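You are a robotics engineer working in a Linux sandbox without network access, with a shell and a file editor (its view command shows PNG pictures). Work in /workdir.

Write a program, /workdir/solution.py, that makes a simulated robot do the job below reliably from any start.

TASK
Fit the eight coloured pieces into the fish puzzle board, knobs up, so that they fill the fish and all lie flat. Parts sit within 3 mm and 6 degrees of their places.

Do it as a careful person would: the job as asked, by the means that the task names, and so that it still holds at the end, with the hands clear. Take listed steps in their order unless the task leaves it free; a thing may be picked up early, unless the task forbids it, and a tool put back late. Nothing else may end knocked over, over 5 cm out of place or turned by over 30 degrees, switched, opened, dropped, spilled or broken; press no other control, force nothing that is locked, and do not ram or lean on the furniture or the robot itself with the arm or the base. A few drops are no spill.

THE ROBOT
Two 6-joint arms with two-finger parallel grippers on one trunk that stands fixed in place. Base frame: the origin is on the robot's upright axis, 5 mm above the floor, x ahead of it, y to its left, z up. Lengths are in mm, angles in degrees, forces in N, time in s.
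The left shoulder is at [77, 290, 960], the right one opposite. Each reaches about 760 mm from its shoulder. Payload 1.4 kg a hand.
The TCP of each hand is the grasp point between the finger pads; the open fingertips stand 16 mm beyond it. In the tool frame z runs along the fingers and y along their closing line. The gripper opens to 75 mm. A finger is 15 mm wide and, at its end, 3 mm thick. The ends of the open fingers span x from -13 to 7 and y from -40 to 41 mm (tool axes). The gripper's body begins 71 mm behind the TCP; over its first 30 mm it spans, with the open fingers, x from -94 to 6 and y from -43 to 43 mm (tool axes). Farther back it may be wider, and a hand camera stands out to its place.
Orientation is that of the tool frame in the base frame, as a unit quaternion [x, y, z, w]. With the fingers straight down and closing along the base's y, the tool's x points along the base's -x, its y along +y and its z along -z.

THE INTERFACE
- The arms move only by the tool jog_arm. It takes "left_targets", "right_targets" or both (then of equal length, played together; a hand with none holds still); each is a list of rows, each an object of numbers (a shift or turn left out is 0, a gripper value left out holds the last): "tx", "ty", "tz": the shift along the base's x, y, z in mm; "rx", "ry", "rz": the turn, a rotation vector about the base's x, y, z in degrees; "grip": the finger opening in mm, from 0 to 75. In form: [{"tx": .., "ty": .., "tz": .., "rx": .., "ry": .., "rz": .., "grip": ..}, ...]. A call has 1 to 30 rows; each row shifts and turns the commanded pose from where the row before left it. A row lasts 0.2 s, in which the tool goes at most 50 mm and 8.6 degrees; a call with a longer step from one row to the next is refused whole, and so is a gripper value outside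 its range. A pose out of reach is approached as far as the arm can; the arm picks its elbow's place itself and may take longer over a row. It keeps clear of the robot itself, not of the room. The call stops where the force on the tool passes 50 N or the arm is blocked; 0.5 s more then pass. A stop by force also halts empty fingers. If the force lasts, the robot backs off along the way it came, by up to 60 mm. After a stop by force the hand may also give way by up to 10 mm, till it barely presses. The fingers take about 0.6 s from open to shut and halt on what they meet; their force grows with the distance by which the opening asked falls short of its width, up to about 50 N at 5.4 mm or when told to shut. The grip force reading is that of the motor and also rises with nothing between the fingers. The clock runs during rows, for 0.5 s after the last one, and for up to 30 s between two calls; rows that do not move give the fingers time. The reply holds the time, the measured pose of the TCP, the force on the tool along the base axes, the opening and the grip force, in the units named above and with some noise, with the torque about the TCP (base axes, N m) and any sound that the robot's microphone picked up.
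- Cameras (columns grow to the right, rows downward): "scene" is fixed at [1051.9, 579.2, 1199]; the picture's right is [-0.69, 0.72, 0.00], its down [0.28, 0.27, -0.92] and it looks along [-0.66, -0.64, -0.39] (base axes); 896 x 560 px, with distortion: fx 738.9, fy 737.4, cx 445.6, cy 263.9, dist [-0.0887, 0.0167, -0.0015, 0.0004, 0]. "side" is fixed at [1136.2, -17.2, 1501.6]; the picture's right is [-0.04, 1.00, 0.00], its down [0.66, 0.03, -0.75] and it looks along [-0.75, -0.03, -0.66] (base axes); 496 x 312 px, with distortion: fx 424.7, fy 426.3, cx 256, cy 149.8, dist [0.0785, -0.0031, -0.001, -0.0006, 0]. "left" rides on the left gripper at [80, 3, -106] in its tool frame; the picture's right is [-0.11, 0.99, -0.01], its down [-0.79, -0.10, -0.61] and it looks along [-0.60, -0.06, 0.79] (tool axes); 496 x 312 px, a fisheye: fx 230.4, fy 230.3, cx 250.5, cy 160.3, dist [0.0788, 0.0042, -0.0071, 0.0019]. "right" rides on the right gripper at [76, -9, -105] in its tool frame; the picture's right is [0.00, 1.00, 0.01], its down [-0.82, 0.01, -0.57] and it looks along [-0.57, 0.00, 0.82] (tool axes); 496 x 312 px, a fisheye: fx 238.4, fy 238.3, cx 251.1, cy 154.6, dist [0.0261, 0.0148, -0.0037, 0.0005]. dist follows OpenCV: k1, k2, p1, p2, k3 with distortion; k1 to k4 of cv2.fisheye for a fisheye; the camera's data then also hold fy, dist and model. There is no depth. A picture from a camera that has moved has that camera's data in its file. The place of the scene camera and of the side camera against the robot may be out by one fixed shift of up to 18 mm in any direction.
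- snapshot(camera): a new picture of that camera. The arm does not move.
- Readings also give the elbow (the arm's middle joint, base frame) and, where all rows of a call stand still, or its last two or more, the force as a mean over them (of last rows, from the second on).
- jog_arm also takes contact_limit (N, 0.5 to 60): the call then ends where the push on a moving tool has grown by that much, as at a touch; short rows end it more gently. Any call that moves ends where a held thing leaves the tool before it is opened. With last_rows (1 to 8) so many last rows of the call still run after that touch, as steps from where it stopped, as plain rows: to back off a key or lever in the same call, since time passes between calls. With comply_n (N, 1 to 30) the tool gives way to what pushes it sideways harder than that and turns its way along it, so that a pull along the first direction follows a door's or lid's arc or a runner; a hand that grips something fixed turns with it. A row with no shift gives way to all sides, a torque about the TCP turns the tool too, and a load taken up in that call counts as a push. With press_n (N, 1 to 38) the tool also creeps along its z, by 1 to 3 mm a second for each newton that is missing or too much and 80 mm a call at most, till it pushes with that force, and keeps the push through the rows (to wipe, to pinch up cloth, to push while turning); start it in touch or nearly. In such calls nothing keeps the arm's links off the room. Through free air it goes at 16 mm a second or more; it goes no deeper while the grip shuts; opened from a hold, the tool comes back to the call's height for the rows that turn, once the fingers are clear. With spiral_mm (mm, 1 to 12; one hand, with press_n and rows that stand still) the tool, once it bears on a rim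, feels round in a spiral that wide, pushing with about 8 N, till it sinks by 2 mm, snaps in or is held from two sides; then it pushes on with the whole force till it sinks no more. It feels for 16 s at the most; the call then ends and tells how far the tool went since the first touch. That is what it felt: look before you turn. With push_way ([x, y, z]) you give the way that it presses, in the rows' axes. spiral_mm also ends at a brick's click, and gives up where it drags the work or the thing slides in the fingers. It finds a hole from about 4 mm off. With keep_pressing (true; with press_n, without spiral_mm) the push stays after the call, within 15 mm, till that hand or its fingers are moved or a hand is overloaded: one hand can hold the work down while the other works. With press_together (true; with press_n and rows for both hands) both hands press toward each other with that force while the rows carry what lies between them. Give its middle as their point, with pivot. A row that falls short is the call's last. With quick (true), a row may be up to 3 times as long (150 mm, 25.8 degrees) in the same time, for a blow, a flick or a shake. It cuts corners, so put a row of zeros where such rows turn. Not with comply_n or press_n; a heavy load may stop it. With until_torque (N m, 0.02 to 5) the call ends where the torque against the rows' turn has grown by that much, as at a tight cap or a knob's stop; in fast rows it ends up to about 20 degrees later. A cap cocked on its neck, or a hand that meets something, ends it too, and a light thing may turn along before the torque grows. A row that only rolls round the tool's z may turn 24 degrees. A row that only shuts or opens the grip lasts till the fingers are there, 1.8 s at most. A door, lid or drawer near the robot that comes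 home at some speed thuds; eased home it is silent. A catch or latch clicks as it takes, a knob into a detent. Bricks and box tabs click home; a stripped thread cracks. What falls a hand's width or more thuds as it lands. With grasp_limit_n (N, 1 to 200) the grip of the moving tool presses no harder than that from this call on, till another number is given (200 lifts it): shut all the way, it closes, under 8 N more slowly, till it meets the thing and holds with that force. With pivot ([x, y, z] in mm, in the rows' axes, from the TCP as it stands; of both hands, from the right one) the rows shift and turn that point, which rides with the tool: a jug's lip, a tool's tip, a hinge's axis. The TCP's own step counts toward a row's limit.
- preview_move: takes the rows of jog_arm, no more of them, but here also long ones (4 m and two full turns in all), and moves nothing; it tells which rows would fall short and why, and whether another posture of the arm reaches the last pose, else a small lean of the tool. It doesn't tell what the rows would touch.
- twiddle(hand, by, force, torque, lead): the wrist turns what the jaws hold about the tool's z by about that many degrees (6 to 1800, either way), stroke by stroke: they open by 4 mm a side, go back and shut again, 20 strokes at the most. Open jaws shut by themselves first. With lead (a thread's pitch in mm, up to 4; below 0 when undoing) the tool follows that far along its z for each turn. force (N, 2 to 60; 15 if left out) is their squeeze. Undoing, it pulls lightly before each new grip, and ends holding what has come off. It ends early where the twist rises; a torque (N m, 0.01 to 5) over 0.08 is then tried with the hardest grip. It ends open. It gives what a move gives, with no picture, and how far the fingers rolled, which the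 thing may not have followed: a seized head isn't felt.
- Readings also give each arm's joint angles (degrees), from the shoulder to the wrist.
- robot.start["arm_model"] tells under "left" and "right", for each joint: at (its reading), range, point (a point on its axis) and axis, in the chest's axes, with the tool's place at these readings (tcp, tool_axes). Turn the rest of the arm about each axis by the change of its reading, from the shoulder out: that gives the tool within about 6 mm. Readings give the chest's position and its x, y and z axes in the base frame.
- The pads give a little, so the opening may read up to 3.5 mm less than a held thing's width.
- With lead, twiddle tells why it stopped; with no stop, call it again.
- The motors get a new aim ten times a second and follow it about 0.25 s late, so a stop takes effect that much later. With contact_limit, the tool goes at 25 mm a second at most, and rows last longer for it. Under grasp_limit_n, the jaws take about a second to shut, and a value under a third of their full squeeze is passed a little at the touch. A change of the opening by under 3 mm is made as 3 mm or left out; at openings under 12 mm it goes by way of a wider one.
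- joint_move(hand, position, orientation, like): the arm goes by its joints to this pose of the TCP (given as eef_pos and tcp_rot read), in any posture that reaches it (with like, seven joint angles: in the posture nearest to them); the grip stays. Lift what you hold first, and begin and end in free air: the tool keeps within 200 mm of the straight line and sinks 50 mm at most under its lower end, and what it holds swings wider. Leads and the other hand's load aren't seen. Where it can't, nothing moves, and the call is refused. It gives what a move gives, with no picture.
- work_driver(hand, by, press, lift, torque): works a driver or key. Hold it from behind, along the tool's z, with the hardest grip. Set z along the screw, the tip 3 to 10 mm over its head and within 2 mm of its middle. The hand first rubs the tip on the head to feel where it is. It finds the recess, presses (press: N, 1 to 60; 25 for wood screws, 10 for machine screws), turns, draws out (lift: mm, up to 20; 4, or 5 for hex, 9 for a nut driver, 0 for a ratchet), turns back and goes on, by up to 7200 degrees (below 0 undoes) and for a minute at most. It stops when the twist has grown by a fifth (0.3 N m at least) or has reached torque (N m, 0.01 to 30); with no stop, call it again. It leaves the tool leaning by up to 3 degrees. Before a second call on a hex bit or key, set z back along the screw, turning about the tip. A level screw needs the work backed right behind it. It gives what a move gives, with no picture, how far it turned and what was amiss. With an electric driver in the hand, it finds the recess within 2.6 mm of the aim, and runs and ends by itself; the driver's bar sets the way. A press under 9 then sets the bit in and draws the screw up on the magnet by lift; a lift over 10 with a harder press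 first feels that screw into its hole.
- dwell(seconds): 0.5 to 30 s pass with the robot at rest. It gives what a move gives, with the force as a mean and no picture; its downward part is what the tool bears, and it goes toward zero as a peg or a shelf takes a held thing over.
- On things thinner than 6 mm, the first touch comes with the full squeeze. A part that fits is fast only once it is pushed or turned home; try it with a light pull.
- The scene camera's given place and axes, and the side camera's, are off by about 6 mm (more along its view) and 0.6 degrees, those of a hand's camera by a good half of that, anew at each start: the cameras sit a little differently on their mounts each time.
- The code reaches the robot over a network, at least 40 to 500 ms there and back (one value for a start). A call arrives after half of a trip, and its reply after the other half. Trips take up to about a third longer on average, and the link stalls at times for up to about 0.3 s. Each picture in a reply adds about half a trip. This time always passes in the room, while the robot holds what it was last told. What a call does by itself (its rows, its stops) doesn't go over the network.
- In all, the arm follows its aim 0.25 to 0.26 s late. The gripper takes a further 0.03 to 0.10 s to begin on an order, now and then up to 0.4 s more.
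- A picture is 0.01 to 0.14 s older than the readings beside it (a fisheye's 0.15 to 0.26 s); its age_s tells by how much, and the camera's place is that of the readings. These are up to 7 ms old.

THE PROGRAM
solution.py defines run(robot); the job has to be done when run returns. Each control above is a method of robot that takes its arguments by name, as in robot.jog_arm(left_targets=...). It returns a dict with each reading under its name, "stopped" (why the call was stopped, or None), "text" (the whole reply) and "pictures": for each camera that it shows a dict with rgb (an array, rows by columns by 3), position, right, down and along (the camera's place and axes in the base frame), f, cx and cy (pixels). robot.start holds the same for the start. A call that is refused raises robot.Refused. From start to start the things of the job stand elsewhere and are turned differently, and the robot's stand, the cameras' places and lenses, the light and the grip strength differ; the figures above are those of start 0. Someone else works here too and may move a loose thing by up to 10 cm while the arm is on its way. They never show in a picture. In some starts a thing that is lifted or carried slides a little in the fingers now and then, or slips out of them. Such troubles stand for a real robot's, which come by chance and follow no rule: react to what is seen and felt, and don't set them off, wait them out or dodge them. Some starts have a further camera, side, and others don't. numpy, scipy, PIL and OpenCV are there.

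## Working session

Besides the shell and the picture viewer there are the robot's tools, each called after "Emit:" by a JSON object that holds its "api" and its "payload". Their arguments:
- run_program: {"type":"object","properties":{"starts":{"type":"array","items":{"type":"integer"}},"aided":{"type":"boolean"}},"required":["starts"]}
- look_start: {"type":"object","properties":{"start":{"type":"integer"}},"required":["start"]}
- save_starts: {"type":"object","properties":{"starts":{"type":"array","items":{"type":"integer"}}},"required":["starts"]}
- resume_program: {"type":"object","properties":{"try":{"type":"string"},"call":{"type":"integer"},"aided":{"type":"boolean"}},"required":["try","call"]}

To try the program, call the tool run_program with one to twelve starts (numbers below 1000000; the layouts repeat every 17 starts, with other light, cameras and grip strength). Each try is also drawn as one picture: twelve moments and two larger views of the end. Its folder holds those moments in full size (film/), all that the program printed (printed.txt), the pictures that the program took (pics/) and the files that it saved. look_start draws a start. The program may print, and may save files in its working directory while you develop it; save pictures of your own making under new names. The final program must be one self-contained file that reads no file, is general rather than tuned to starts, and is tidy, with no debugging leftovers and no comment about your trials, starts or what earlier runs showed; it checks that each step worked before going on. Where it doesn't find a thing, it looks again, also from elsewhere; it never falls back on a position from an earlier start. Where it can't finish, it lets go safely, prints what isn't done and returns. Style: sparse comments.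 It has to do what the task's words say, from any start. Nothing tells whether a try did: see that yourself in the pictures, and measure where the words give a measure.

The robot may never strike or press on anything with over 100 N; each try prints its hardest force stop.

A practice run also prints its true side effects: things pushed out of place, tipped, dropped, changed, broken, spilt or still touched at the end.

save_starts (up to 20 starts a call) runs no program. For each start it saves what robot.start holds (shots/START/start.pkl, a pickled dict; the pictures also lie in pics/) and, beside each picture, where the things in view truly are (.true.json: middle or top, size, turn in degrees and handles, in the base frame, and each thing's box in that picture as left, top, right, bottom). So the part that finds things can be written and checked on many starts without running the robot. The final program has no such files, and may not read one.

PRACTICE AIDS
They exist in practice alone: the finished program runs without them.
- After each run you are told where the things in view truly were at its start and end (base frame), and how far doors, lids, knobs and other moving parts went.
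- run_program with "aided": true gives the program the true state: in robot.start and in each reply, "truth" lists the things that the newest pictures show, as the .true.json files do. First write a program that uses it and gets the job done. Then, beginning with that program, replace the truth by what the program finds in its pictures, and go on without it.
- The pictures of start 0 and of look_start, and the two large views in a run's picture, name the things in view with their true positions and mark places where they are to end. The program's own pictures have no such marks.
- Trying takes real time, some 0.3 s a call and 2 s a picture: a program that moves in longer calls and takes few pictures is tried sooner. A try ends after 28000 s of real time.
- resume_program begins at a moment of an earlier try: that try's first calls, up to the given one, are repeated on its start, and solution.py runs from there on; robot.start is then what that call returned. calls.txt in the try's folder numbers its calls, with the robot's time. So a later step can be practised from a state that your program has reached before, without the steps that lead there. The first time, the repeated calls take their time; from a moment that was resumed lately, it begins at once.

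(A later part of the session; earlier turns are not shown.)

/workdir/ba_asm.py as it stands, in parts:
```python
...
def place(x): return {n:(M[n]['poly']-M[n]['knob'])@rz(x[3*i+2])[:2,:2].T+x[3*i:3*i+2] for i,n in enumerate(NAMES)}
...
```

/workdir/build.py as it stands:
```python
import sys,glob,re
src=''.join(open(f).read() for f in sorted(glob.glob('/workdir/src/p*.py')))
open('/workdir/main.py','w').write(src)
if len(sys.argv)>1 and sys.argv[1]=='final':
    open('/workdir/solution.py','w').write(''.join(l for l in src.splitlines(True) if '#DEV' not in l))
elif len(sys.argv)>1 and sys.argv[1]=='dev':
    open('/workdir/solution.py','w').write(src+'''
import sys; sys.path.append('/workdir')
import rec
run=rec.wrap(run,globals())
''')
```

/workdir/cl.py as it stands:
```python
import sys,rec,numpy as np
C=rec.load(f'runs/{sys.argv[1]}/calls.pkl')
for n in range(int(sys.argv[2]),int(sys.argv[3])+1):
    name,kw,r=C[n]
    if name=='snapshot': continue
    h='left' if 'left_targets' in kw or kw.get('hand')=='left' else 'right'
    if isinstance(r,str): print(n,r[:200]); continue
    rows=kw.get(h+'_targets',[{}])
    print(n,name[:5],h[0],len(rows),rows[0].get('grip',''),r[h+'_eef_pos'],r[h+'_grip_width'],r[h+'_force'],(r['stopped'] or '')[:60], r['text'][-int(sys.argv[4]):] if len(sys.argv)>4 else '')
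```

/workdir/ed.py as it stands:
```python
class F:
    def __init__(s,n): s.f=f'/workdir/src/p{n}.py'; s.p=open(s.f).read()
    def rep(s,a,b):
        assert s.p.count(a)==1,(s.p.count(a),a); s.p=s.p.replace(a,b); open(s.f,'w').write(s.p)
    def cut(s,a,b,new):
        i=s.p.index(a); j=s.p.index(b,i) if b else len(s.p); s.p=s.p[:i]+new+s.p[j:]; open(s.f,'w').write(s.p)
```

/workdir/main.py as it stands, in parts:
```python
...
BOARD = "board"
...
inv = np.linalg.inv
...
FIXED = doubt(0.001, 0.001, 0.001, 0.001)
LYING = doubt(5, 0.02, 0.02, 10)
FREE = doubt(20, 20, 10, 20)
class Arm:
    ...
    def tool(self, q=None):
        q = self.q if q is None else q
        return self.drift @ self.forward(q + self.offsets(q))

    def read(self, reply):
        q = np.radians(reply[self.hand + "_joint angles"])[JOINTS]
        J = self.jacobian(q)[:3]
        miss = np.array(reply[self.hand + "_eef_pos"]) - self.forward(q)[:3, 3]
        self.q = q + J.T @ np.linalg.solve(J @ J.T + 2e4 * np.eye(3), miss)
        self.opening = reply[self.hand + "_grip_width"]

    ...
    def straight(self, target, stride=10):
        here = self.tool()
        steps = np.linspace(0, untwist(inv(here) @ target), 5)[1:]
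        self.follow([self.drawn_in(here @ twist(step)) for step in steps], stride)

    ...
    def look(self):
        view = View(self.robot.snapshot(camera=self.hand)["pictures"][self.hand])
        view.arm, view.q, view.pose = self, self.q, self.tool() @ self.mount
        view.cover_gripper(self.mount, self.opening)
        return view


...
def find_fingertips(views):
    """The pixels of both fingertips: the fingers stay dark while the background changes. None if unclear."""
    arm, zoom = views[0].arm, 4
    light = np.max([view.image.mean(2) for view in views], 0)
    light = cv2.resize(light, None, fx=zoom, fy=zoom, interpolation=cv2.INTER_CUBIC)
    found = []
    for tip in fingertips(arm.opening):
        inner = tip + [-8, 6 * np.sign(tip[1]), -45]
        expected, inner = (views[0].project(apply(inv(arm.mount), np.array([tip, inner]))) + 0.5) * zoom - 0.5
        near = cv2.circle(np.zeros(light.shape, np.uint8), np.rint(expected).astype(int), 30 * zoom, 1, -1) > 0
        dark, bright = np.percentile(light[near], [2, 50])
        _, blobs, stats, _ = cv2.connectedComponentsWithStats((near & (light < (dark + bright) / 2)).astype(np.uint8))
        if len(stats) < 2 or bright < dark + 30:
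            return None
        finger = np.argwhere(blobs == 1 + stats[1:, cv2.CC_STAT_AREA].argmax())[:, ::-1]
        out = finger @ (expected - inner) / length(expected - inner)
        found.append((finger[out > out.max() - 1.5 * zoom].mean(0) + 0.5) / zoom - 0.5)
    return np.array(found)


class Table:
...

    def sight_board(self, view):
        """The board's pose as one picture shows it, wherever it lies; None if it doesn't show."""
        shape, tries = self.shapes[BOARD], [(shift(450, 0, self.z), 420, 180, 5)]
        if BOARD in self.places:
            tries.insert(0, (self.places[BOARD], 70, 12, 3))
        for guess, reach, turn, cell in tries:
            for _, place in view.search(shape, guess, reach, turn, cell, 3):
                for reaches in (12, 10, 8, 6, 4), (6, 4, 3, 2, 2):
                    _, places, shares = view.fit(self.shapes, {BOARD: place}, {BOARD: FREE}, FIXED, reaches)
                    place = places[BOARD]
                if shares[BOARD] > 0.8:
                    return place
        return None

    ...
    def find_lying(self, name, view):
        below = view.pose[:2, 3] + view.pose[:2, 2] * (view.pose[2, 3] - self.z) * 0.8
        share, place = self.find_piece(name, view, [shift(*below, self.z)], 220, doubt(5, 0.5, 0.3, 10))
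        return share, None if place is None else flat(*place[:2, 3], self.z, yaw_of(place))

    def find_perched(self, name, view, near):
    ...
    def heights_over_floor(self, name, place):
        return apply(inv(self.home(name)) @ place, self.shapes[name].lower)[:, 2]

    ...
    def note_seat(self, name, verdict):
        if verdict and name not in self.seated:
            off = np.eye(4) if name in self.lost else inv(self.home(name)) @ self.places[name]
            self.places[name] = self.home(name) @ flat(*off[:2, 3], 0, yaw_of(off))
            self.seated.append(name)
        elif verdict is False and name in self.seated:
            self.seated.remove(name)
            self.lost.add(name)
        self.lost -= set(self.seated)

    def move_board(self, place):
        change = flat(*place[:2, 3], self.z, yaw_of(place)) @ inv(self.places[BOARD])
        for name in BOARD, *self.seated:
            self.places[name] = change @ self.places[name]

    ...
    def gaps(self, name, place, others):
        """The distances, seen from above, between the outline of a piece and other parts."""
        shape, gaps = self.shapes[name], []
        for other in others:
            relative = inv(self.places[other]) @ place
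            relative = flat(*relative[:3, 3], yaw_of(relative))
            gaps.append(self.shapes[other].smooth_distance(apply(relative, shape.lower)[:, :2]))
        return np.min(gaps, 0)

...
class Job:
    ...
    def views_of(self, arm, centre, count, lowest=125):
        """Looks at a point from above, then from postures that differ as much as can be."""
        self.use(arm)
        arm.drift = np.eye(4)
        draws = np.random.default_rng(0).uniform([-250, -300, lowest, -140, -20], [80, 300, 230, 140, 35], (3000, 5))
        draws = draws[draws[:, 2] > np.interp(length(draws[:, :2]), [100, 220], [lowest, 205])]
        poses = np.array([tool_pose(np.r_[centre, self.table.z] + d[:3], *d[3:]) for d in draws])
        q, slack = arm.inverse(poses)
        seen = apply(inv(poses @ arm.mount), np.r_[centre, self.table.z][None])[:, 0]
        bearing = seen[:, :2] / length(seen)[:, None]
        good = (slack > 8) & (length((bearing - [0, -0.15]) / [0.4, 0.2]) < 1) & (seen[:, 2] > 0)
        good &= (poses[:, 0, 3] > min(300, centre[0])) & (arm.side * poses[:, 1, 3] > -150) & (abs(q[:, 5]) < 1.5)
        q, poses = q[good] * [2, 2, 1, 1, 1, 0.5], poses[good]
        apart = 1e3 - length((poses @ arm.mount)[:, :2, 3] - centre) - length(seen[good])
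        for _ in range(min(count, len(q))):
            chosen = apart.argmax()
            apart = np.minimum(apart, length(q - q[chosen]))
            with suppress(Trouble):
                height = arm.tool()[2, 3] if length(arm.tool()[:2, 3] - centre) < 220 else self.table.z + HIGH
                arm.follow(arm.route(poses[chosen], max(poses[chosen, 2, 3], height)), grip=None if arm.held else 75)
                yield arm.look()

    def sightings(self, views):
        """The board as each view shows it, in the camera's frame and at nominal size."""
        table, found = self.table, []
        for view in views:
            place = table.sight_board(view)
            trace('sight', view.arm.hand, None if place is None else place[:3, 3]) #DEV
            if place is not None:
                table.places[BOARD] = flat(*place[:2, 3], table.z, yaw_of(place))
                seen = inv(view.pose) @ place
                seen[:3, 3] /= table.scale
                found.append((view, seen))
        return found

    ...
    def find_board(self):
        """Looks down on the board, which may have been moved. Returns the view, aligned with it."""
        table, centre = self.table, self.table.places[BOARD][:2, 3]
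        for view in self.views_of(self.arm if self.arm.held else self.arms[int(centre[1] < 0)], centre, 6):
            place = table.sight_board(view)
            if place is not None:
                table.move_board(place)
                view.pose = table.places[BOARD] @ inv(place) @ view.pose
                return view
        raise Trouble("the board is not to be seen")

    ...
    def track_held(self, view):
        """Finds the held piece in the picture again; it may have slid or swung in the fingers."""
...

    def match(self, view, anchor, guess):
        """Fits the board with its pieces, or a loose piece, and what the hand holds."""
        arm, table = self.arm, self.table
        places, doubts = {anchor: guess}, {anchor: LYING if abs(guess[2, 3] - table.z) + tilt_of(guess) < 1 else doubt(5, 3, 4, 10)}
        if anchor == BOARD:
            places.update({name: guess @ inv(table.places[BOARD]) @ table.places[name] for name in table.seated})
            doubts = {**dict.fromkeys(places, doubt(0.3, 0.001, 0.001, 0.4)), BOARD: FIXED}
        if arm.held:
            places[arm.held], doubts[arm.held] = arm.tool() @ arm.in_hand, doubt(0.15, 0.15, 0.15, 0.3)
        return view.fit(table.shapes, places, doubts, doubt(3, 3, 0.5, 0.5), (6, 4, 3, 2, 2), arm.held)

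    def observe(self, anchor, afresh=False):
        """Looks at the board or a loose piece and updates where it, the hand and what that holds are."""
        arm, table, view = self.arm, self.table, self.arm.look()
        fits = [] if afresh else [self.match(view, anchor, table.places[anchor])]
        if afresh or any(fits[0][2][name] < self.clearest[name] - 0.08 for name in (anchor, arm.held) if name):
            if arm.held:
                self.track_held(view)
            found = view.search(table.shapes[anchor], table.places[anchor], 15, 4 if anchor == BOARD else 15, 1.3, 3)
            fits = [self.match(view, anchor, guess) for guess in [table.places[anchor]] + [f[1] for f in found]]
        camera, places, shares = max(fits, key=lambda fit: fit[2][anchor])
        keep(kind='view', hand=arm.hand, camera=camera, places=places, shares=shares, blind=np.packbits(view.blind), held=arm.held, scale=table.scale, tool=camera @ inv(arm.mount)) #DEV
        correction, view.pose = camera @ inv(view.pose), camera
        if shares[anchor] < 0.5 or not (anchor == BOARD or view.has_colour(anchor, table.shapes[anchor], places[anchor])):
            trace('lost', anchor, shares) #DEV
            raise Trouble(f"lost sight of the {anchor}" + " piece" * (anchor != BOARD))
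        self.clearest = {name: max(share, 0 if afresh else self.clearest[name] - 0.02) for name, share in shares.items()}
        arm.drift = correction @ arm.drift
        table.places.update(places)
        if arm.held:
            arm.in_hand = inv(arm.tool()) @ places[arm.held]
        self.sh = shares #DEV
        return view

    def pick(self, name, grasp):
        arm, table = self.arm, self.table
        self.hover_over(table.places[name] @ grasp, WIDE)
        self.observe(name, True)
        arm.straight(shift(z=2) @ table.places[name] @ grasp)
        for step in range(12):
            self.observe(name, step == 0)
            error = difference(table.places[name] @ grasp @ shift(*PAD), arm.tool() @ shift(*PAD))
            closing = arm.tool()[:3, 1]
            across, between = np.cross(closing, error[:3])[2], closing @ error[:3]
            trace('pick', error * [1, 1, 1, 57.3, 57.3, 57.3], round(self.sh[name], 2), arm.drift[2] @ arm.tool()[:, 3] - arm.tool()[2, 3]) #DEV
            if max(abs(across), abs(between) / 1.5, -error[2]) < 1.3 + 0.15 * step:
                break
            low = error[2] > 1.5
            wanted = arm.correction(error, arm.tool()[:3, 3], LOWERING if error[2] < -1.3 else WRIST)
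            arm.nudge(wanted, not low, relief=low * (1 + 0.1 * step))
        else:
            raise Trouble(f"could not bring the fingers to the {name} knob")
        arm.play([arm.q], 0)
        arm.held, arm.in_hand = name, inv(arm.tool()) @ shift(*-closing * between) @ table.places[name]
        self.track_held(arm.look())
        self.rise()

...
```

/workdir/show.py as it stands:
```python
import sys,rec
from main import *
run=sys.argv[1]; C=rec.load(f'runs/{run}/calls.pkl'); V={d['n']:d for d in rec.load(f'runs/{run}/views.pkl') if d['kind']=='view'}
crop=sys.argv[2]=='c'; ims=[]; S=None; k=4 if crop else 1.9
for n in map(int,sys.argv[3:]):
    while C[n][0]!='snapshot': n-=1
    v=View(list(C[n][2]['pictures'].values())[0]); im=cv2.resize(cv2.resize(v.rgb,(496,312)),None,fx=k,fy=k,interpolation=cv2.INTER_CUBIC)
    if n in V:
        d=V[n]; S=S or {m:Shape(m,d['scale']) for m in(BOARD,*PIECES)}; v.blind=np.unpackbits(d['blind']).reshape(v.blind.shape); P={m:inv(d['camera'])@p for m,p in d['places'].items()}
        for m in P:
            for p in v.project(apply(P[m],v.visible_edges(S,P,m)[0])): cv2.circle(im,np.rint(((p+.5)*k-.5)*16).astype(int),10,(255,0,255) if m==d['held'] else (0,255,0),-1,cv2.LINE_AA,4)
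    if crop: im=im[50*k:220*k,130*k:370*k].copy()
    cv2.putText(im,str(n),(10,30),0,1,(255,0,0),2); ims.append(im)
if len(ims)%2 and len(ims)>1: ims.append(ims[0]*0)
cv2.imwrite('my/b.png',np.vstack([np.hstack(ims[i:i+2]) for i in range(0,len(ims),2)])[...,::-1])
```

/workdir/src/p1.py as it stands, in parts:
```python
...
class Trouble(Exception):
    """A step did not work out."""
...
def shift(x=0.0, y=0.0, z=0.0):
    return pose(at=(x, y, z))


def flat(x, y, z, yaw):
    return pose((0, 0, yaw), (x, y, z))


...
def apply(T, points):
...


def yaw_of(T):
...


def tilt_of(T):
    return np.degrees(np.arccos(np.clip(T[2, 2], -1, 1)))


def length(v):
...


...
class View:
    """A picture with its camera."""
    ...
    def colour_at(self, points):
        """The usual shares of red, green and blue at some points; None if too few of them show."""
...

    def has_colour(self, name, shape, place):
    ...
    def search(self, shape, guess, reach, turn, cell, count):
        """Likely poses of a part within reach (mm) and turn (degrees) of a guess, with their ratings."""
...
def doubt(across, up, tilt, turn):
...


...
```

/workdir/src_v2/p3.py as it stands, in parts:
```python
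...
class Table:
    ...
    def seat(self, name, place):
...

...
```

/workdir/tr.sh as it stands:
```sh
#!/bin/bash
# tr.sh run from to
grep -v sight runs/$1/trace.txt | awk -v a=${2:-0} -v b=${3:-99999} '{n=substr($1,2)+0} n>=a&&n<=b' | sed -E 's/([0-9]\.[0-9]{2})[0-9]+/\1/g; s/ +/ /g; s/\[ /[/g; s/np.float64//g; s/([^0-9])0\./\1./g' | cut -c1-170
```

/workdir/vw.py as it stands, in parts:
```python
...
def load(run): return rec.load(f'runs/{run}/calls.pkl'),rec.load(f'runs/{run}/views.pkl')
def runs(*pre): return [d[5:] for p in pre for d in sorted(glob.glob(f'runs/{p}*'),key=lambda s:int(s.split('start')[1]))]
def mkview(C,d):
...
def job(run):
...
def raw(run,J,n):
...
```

```bash
cd /workdir && python - <<'E'
from ed import F
f=F(4)
f.cut("    def match(self, view, anchor, guess):","    def pick(self",'''    def observe(self, anchor, afresh=False):
        """Looks at the board or a loose piece and updates where it, the hand and what that holds are."""
        arm, table, view = self.arm, self.table, self.arm.look()

        def match(guess):
            places, doubts = table.group(anchor, guess)
            if arm.held:
                places[arm.held], doubts[arm.held] = arm.tool() @ arm.in_hand, doubt(0.15, 0.15, 0.15, 0.3)
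            return view.fit(table.shapes, places, doubts, doubt(3, 3, 0.5, 0.5), (6, 4, 3, 2, 2), arm.held)

        fits = [] if afresh else [match(table.places[anchor])]
        if afresh or any(fits[0][2][name] < self.clearest[name] - 0.08 for name in (anchor, arm.held) if name):
            if arm.held:
                self.track_held(view)
            found = view.search(table.shapes[anchor], table.places[anchor], 15, 4 if anchor == BOARD else 15, 1.3, 3)
            fits = [match(guess) for guess in [table.places[anchor]] + [place for _, place in found]]
        camera, places, shares = max(fits, key=lambda fit: fit[2][anchor])
        keep(kind='view', hand=arm.hand, camera=camera, places=places, shares=shares, blind=np.packbits(view.blind), held=arm.held, scale=table.scale, tool=camera @ inv(arm.mount)) #DEV
        if shares[anchor] < 0.5:
            trace('lost', anchor, shares) #DEV
            raise Trouble(f"lost sight of the {anchor}" + " piece" * (anchor != BOARD))
        self.clearest = {name: max(share, 0 if afresh else self.clearest[name] - 0.02) for name, share in shares.items()}
        # A mismatch along the table is put down to the parts, one in height or tilt to the arm.
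        slide = level(view.pose @ inv(camera) @ places[anchor]) @ inv(level(places[anchor]))
        table.places.update({name: slide @ place for name, place in places.items()})
        arm.drift, view.pose = slide @ camera @ inv(view.pose) @ arm.drift, slide @ camera
        if arm.held:
            arm.in_hand = inv(arm.tool()) @ table.places[arm.held]
        self.sh = shares #DEV
        return view

''')
f.rep("""        self.observe(name, True)
        arm.straight(shift(z=2)""","""        if not self.observe(name, True).has_colour(name, table.shapes[name], table.places[name]):
            raise Trouble(f"the {name} piece is not where it was")
        arm.straight(shift(z=2)""")
f.rep("flat(*place[:2, 3], table.z, yaw_of(place))","level(place, table.z)")
f.rep("self.arm if self.arm.held else self.arms[int(centre[1] < 0)]","self.arms[int(centre[1] < 0)]")
f.rep("height)), grip=None if arm.held else 75)","height)), grip=75)")
f=F(1)
f.rep('''def tilt_of(T):''','''def level(T, z=0.0):
    return flat(*T[:2, 3], z, yaw_of(T))


def tilt_of(T):''')
f=F(3)
f.rep('''    def sight_board(self, view):''','''    def group(self, name, place):
        """The places and doubts for fitting a loose piece, or the board with the pieces in it."""
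        if name != BOARD:
            return {name: place}, {name: LYING if self.lies_flat(place) else doubt(5, 3, 4, 10)}
        places = {other: place @ inv(self.places[BOARD]) @ self.places[other] for other in self.seated}
        return {BOARD: place, **places}, {BOARD: FIXED, **dict.fromkeys(places, SEATED)}

    def lies_flat(self, place):
        return abs(place[2, 3] - self.z) + tilt_of(place) < 1

    def sight_board(self, view):''')
f.cut("                for reaches in (12, 10, 8, 6, 4), (6, 4, 3, 2, 2):","        return None",'''                place = view.fit(self.shapes, {BOARD: place}, {BOARD: FREE}, FIXED, (12, 10, 8, 6, 4))[1][BOARD]
                camera, _, shares = view.fit(self.shapes, *self.group(BOARD, place), FREE, (6, 4, 3, 2, 2))
                if shares[BOARD] > 0.8:
                    return view.pose @ inv(camera) @ place
''')
f.rep("flat(*place[:2, 3], self.z, yaw_of(place))\n","level(place, self.z)\n")
f.rep("change = flat(*place[:2, 3], self.z, yaw_of(place))","change = level(place, self.z)")
f.rep("flat(*off[:2, 3], 0, yaw_of(off))","level(off)")
f.rep("flat(*relative[:3, 3], yaw_of(relative))","level(relative)")
f=F(1)
f.rep("LYING = ","SEATED = doubt(0.3, 0.001, 0.001, 0.4)\nLYING = ")
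E
python build.py; cat > t20.py <<'E'
from vw import *
import re
np.set_printoptions(suppress=True,precision=1,linewidth=200)
orig=View.fit; S=[]
def fit(s,*a,**k):
    r=orig(s,*a,**k)
    if a[4][0]==6: S.append(round(r[2][BOARD],2))
    return r
View.fit=fit
for run in runs('018','019','020'):
    C,D=load(run)
    if len(C)<10: continue
    J=job(run); B=J.table.places[BOARD]; V={d['n']:d for d in D if d['kind']=='view'}
    ns=sorted({int(m) for m in re.findall(r'\[(\d+)\] seat',open(f'runs/{run}/trace.txt').read())}-set(V))[-2:]
    if run=='020_start8': ns+=[n for n in range(633,646) if C[n][0]=='snapshot']
    out=[]
    for n in ns:
        d=[d for m,d in V.items() if m<n and BOARD in d['places'] and not d['held']][-1]
        J.table.seated=[k for k in d['places'] if k!=BOARD]; J.table.places={k:B@inv(d['places'][BOARD])@p for k,p in d['places'].items()}
        S.clear(); p=J.table.sight_board(raw(run,J,n)); out.append((n,[float(s) for s in S]))
    print(run,out)
E
python t20.py
```

```text
018_start0 [(731, [0.98]), (733, [0.98])]
018_start1 [(471, [1.0]), (477, [0.99])]
018_start4 [(469, [0.93]), (504, [0.98])]
019_start15 [(539, [0.93])]
019_start16 [(421, [0.97])]
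020_start2 [(443, [0.97])]
020_start5 [(310, [0.82]), (638, [0.85])]
020_start6 [(532, [0.89]), (732, [0.98])]
020_start7 [(262, [0.86]), (627, [0.97])]
020_start8 [(583, [0.96]), (633, [0.99]), (635, [0.97]), (637, [0.94]), (639, [0.97]), (641, [0.9]), (644, [0.98])]
020_start9 [(532, [0.97])]
020_start10 [(721, [1.0])]
020_start28 [(3254, [0.92]), (3324, [0.88])]
```

```bash
cd /workdir && ./tr.sh 020_start7 104 170 | grep " ins" | cut -c1-85 | sed 's/ ins//;s/ sh [.0-9]* [.0-9]*//' | head -24; echo; ./tr.sh 020_start10 600 720 | grep " ins" | cut -c1-90 | sed 's/ ins//;s/ sh [.0-9]*//' | awk 'NR%2==0'
```

```text
[106] [.17 1.25 -17.53 .36 -.16 -.09] gap -.27 clear 6.4 0 0
[108] [.49 .8 -12.11 .01 -.6 -.1 ] gap -.27 clear .9 0 0
[110] [.64 -. -12.34 -.16 -.64 -.16] gap -.04 clear 1.0 0 0
[112] [-1.15 -.2 -12.38 -.23 -.36 .06] gap -.42 clear 1.2 0 0
[114] [.89 .05 -12.24 -.14 -.89 .01] gap -.15 clear .8 0 0
[116] [.86 .61 -12.21 -.04 -.81 .15] gap -.30 clear .9 0 1
[118] [-.23 .33 -12.14 -.05 -.62 -.17] gap .43 clear .9 0 0
[120] [-.02 -.31 -10.82 -.07 -.73 -.02] gap .25 clear -.5 0 0
[122] [-.67 .76 -8.35 .25 -.65 .3 ] gap .41 clear 2.4 0 0
[124] [.1 .51 -5.14 .15 -.9 -.28] gap 1.07 clear -.9 0 0
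[126] [-.99 -.36 -4.96 -.12 -.63 -.19] gap -.23 clear -1.0 1 0
[128] [.51 -.08 -4.81 -.02 -1.09 -.04] gap 1.10 clear -1.4 1 0
[130] [.58 2.39 -.52 10.52 -1.03 .08] gap 2.36 clear -10.5 0 0
[132] [.23 .96 -1.1 10.05 -.83 -.02] gap 1.40 clear -9.7 0 0
[134] [-.22 .26 -.53 9.8 -.66 -.15] gap .69 clear -10.2 1 0
[136] [-.25 .22 -.44 9.8 -.7 -.23] gap .65 clear -10.3 2 0
[138] [-.29 .19 -.38 9.76 -.72 -.36] gap .61 clear -10.3 3 0
[140] [-.25 .15 -.36 9.78 -.84 -.35] gap .62 clear -10.3 4 0
[143] [.99 4.15 -6.01 1.05 -.87 -.06] gap 3.58 clear -.3 0 0
[145] [-.05 1.66 -7.84 -.23 -.12 -.37] gap 1.50 clear 2.1 0 0
[147] [-.42 1.51 -7.62 -.15 -.36 -.08] gap 1.03 clear 1.7 0 1
[149] [-.44 1.51 -7.63 -.2 -.39 -.08] gap 1.02 clear 1.7 0 2
[151] [-.34 1.55 -7.69 -.24 -.42 -.06] gap 1.13 clear 1.7 0 3
[153] [-.35 1.51 -7.69 -.29 -.45 -.06] gap 1.10 clear 1.7 0 4

[605] [.24 .4 -10.2 .05 -.07 -. ] gap -.02 clear .3 .89 0 0
[609] [-.01 .37 -9.91 -.02 .1 .23] gap .08 clear -.1 .88 0 2
[613] [-.92 .19 -11.81 -.09 .42 .02] gap -.62 clear 1.5 .86 0 0
[617] [.31 .34 -11.71 -.15 .21 .16] gap .04 clear 1.6 .85 0 0
[621] [-.24 -.11 -11.78 -.35 .47 -.01] gap .05 clear 1.4 .89 0 0
[625] [-.52 -.14 -10.3 -.38 .52 .09] gap -.22 clear -.1 .89 0 0
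[629] [-1.64 -.12 -11.49 -.35 .94 -.25] gap -1.25 clear .7 .89 0 0
[633] [-.74 -.07 -11.46 -.45 .76 .07] gap -.44 clear .8 .90 0 1
[637] [-.36 .12 -12.52 -.45 .92 -.13] gap -.08 clear 1.8 .90 0 0
[641] [-.38 .08 -10.37 -.51 .85 .14] gap -.12 clear -.3 .91 0 0
[645] [-1.2 -.2 -11.94 -.65 1.19 -.07] gap -.83 clear .9 .88 0 0
[649] [.59 .07 -12.04 -.7 .91 .1 ] gap -.01 clear 1.3 .90 0 1
[653] [-2.5 -.26 -15.54 -.75 1.84 -.29] gap -2.10 clear 3.9 .90 0 0
[657] [.46 -.01 -13.96 -.76 1.12 .24] gap .21 clear 3.0 .91 0 0
[661] [-1.37 -.13 -13.58 -.81 1.6 .14] gap -1.13 clear 2.2 .91 0 0
[665] [-.79 -.08 -13.13 -.86 1.59 .28] gap -.53 clear 1.7 .89 0 0
[669] [-.35 .01 -13.11 -.81 1.55 .08] gap -.14 clear 1.7 .89 0 0
[673] [-.41 .02 -13.09 -.81 1.62 .14] gap -.21 clear 1.7 .91 0 2
[679] [-.32 .08 -12.32 -.33 .18 -.01] gap -.07 clear 2.2 .86 0 0
[683] [.88 1.28 -7.48 -.34 -.13 .15] gap -.64 clear 2.3 .94 0 0
[687] [-.26 .26 -7.68 -.68 .15 .16] gap .38 clear 2.3 .93 0 0
[691] [.37 .47 -4.76 -.8 -.12 -.27] gap .09 clear -.6 .94 0 0
[695] [-.12 -.02 -5.08 -.95 -.17 -.07] gap .66 clear -.3 .72 0 0
[699] [.92 .47 -5.04 -1.04 -.27 . ] gap -.14 clear -.4 .80 1 0
[703] [-.4 -.12 -5.18 -1.19 -.01 -.08] gap .40 clear -.4 .72 1 0
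[707] [-.55 -.06 -4.32 -1.12 . -. ] gap .27 clear -1.2 .94 2 1
[711] [.31 .18 -3.23 -1.06 -.12 .12] gap .43 clear -2.3 .95 0 0
```

```bash
cd /workdir && ./tr.sh 020_start7 122 145 | grep " held" | cut -c1-100; python cl.py 020_start7 121 150 | cut -c1-60 | awk 'NR%2==1'; sed -i 's/k=4 if crop else 1.9/k=3 if crop else 1.5/' show.py; python show.py 020_start7 c 122 128 130 149
```

```text
[130] held teal .78 24 [1.72 -.44 -.03 -2.1 -10.14 -.07] 12.0
[143] held teal .85 0 [.55 .1 .07 -.03 .18 .07] 12.0
121 jog_a r 3  [511.2, -125.8, 795.2] 12.0 [-0.2, 0.4, -0.3]
125 jog_a r 3  [511.5, -124.7, 791.9] 12.0 [1.6, 0.2, -0.1] 
129 jog_a r 3  [509.9, -125.3, 787.8] 12.0 [3.2, 0.8, -0.4] 
133 jog_a r 3  [510.5, -122.4, 787.6] 12.0 [3.0, 0.5, 0.3]  
137 jog_a r 12  [510.5, -122.9, 787.3] 12.0 [1.2, 0.0, 0.9] 
141 jog_a r 4  [508.7, -123.4, 796.2] 12.0 [0.9, 0.2, -3.4] 
144 jog_a r 3  [509.7, -128.2, 793.3] 12.0 [0.0, -0.7, -1.5]
148 jog_a r 3  [509.2, -127.4, 793.1] 12.0 [-2.4, -0.1, -1.7
```

View /workdir/my/b.png

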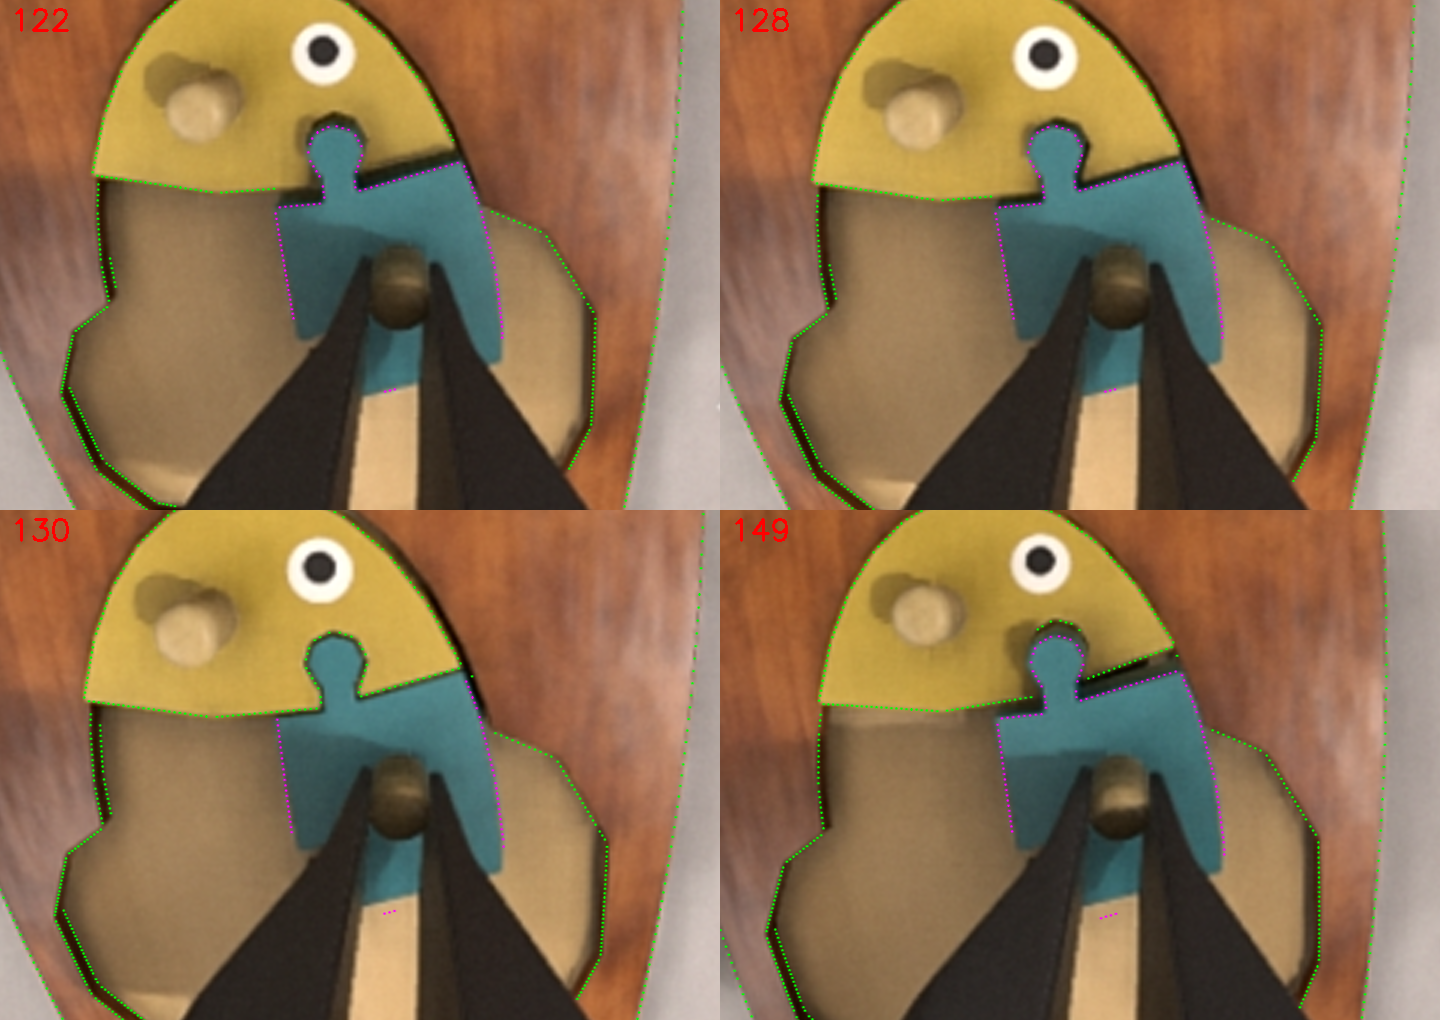

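```bash
cd /workdir && grep -h " held " runs/0{18,19,20}*/trace.txt | sed 's/\[ */[/g;s/[][]/ /g' | awk '$5>0{print $3,$4,$5,$6,$7,$8,$9,$10,$11}' | awk '{t=sqrt($7^2+$8^2); s=sqrt($4^2+$5^2+$6^2); if(t>1.5||s>2.5||$9^2>16) print}' | head -20; cat > t21.py <<'E'
from vw import *
import pickle,sys
out=[]
for run in runs(*sys.argv[1:]):
    C,D=load(run)
    if len(C)<10: continue
    J=job(run); t=J.table
    for d in D:
        if d['kind']=='view' and BOARD in d['places'] and not d['held'] and d['n']<1000 and d['shares'][BOARD]>.6:
            v=mkview(C,d); t.places=dict(d['places']); t.seated=[k for k in d['places'] if k!=BOARD]
            for name in t.seated[-3:]:
                home=t.home(name)
                if v.colour_at(apply(home,t.shapes[name].face)) is None: continue
                known,doubts=t.group(BOARD,t.places[BOARD]); r=[]
                for g,db,re in (home,doubt(1.5,.001,.001,2),(3,2,2,2)),(home,doubt(1.5,1.5,2,2),(3,2,2,2)),(shift(z=4)@home,doubt(1.5,1.5,2,2),(5,4,3,2,2)):
                    _,p,s=v.fit(t.shapes,{**known,name:g},{**doubts,name:db},doubt(1,1,.2,.2),re); off=inv(home)@p[name]
                    h=t.heights_over_floor(name,p[name]); r+=[s[name],length(off[:2,3]),np.degrees(yaw_of(off)),h.max(),h.mean(),t.gaps(name,p[name],[BOARD]).min()]
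                out.append((run,d['n'],name,name==t.seated[-1],v.has_colour(name,t.shapes[name],home),r))
pickle.dump(out,open('my/seat.pkl','wb'))
np.set_printoptions(suppress=True,precision=2,linewidth=200)
R=np.array([o[-1] for o in out]); print(len(R),[o[:3] for o in out if not o[4]])
for k,x in ('flat share',R[:,0]),('free-flat',np.maximum(R[:,6],R[:,12])-R[:,0]),('xy',R[:,1]),('yaw',abs(R[:,2])),('gap',R[:,5]),('hi',R[:,9]),('free gap',R[:,11]): print(k,np.percentile(x,[0,1,5,50,95,99,100]))
E
python t21.py 018 019 020
```

```text
green 0.57 24 1.03 -2.79 1.38 0.45 -0.23 -1.95
green 0.74 24 -0.69 2.49 2.08 0.47 0.54 -0.37
yellow 0.8 9 -1.24 -1.61 -8.51 -5.07 5.75 0.02
purple 0.79 5 1.43 0.27 -0.04 2.04 -10.73 0.07
green 0.71 5 0.27 -2.28 -4.25 -9.55 -6.03 -4.51
purple 0.71 13 -0.46 -0.59 3.02 -3.62 -3.39 -1.47
orange 0.72 3 0.45 -0.28 2.98 -0.04 0.06 0.15
teal 0.74 5 -0.23 0.14 -7.58 2.45 8.55 -2.13
the left arm stopped: stopped in row 6 (left
the right arm stopped: stopped in row 23 (right
teal 0.78 24 1.72 -0.44 -0.03 -2.1 -10.14 -0.07
green 0.51 8 -0.78 -3.39 -0.25 -10.43 -0.22 2.52
white 0.76 1 3.24 -0.63 -3.6 -0.14 -0.01 -0.35
342 []
flat share [0.   0.63 0.74 0.91 0.98 0.99 1.  ]
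free-flat [-0.23 -0.06 -0.02  0.01  0.15  0.23  0.27]
xy [0.   0.05 0.14 0.6  1.33 1.84 2.4 ]
yaw [0.   0.   0.03 0.3  1.26 1.95 2.41]
gap [-0.8  -0.41 -0.14  0.46 14.67 15.55 16.03]
hi [-2.   -1.18 -0.33  0.67  3.78  5.76  9.71]
free gap [-1.52 -1.03 -0.34  0.5  14.36 15.46 15.71]
```

```bash
cd /workdir; grep " held " runs/0{18,19,20}*/trace.txt | sed 's/\[ */[/g;s/[][]/ /g;s/runs.//;s/.trace.txt://' | awk '$6>0{t=sqrt($10^2+$11^2); s=sqrt($7^2+$8^2+$9^2); if(t>4||s>4) print $1,$2,$4,$5}' | grep -v the; grep -n "def recover" -A14 src/p4.py | head -3
```

```text
020_start2 68 yellow 0.8
020_start28 1137 purple 0.79
020_start28 2783 green 0.71
020_start28 3223 purple 0.71
020_start6 134 teal 0.74
020_start7 130 teal 0.78
020_start8 600 green 0.51
020_start9 154 white 0.76
415:    def recover(self, name):
416-        """Empties the hand after a step has failed, and looks at what a carried piece may have done to the board."""
417-        arm, table, carried = self.arm, self.table, self.arm.held
```

```bash
cd /workdir && wc -l src/*.py && cat src/p0.py | cut -c1-160
```

```text
   57 src/p0.py
  350 src/p1.py
  220 src/p2.py
  241 src/p3.py
  461 src/p4.py
 1329 total
"""Fits the eight knobbed pieces into the fish puzzle board.

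The board and the pieces are found by fitting their outlines to the hand cameras' pictures. Views of the
board calibrate the arms. Each piece is taken by its knob, put down on the way if one grasp cannot bring
it home, and steered into its place by sight.
"""
from contextlib import suppress

import cv2
import numpy as np
from scipy.ndimage import map_coordinates
from scipy.optimize import least_squares, minimize
from scipy.spatial.transform import Rotation

# The assembled puzzle at nominal size, in tenths of a mm. A piece's first point is its knob.
PIECES = {
    "yellow": """
        -927,-83 -1019,296 -1090,227 -1105,209 -1154,131 -1181,45 -1181,-43 -1154,-131 -1105,-208 -1093,-222
        -1021,-293 -916,-364 -777,-431 -704,-122 -704,126 -742,128 -803,102 -850,122 -864,152 -870,174
        -850,219 -803,238 -722,206 -773,432 -915,365""",
    "teal": """
        -523,284 -714,204 -748,205 -804,230 -846,212 -863,171 -846,130 -819,117 -800,112 -745,136 -694,136
        -693,25 -351,25 -352,54 -376,114 -357,162 -318,180 -297,179 -260,162 -241,115 -265,58 -266,25
        -165,25 -163,116 -254,514 -350,515 -505,499 -660,467 -765,432""",
    "white": """
        -533,-290 -697,-120 -769,-431 -673,-463 -511,-498 -350,-515 -255,-514 -193,-254 -242,-282 -274,-296
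        -321,-277 -341,-230 -329,-196 -319,-180 -275,-161 -221,-183 -176,-179 -162,-119 -162,16 -274,17
        -273,57 -247,112 -263,152 -272,161 -308,175 -351,159 -371,114 -345,58 -344,17 -696,18""",
    "orange": """
        41,-88 -155,119 -156,-119 -171,-184 -217,-188 -274,-167 -317,-187 -334,-229 -316,-273 -266,-292
        -212,-260 -186,-255 -246,-515 -190,-516 -38,-501 -43,-465 -82,-403 -65,-356 -39,-340 -8,-333 34,-352
        52,-396 35,-442 43,-484 115,-471 163,-455 239,-121 239,129 209,125 145,86 92,105 77,141 74,158
        92,200 136,219 182,203 219,209 162,453 124,468 20,489 15,451 32,405 13,360 -34,340 -81,359 -96,391
        -101,415 -64,473 -60,502 -191,515 -246,514""",
    "blue": """
        419,120 227,202 184,197 136,212 97,194 80,157 90,124 103,109 144,95 205,129 245,138 247,-123
        173,-449 260,-421 384,-362 483,-295 562,-217 603,-156 717,-136 717,-43 690,-44 628,-67 588,-53
        576,-40 560,-1 579,47 626,67 686,43 717,43 717,135 604,154 563,216 481,295 380,363 258,421 172,449""",
    "red": """
        895,74 725,33 684,34 628,59 586,41 568,3 574,-23 589,-45 628,-60 684,-35 725,-36 727,-139 943,-396
        1121,-494 1186,-437 1077,-162 1057,-1 1077,161 1185,439 1119,493 944,396 727,139""",
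    "green": """
        85,639 -347,522 -188,521 -50,507 -59,471 -96,412 -78,364 -39,347 -12,352 11,367 27,405 11,450 17,495
        120,474 259,429 388,368 479,578 400,697 103,796 -276,777 -515,638 -589,490 -499,507""",
    "purple": """
        170,-623 -315,-657 -97,-786 221,-776 417,-638 437,-542 358,-384 260,-430 114,-476 36,-493 28,-439
        45,-395 27,-355 -14,-338 -53,-353 -64,-370 -75,-401 -38,-462 -28,-507 -190,-523 -352,-523 -389,-519""",
}
RECESS = """
    -1192,45 -1164,135 -1109,220 -1031,298 -915,376 -795,431 -683,468 -601,490 -525,641 -332,754 -284,784
    100,805 275,749 405,703 487,582 469,524 411,388 406,358 488,302 569,223 608,164 683,150 721,146 938,403
    1123,505 1197,440 1085,159 1066,-1 1086,-159 1197,-442 1122,-504 937,-402 720,-146 609,-160 563,-231
    487,-305 414,-348 368,-381 447,-543 425,-644 226,-784 189,-787 -100,-796 -321,-664 -403,-516 -531,-503
    -678,-469 -812,-425 -919,-374 -1026,-304 -1109,-221 -1163,-139 -1191,-50"""
RIM = """
    1400,849 1385,904 1345,944 1290,959 -1290,959 -1345,944 -1385,904 -1400,849 -1400,-849 -1385,-904
    -1345,-944 -1290,-959 1290,-959 1345,-944 1385,-904 1400,-849"""
```

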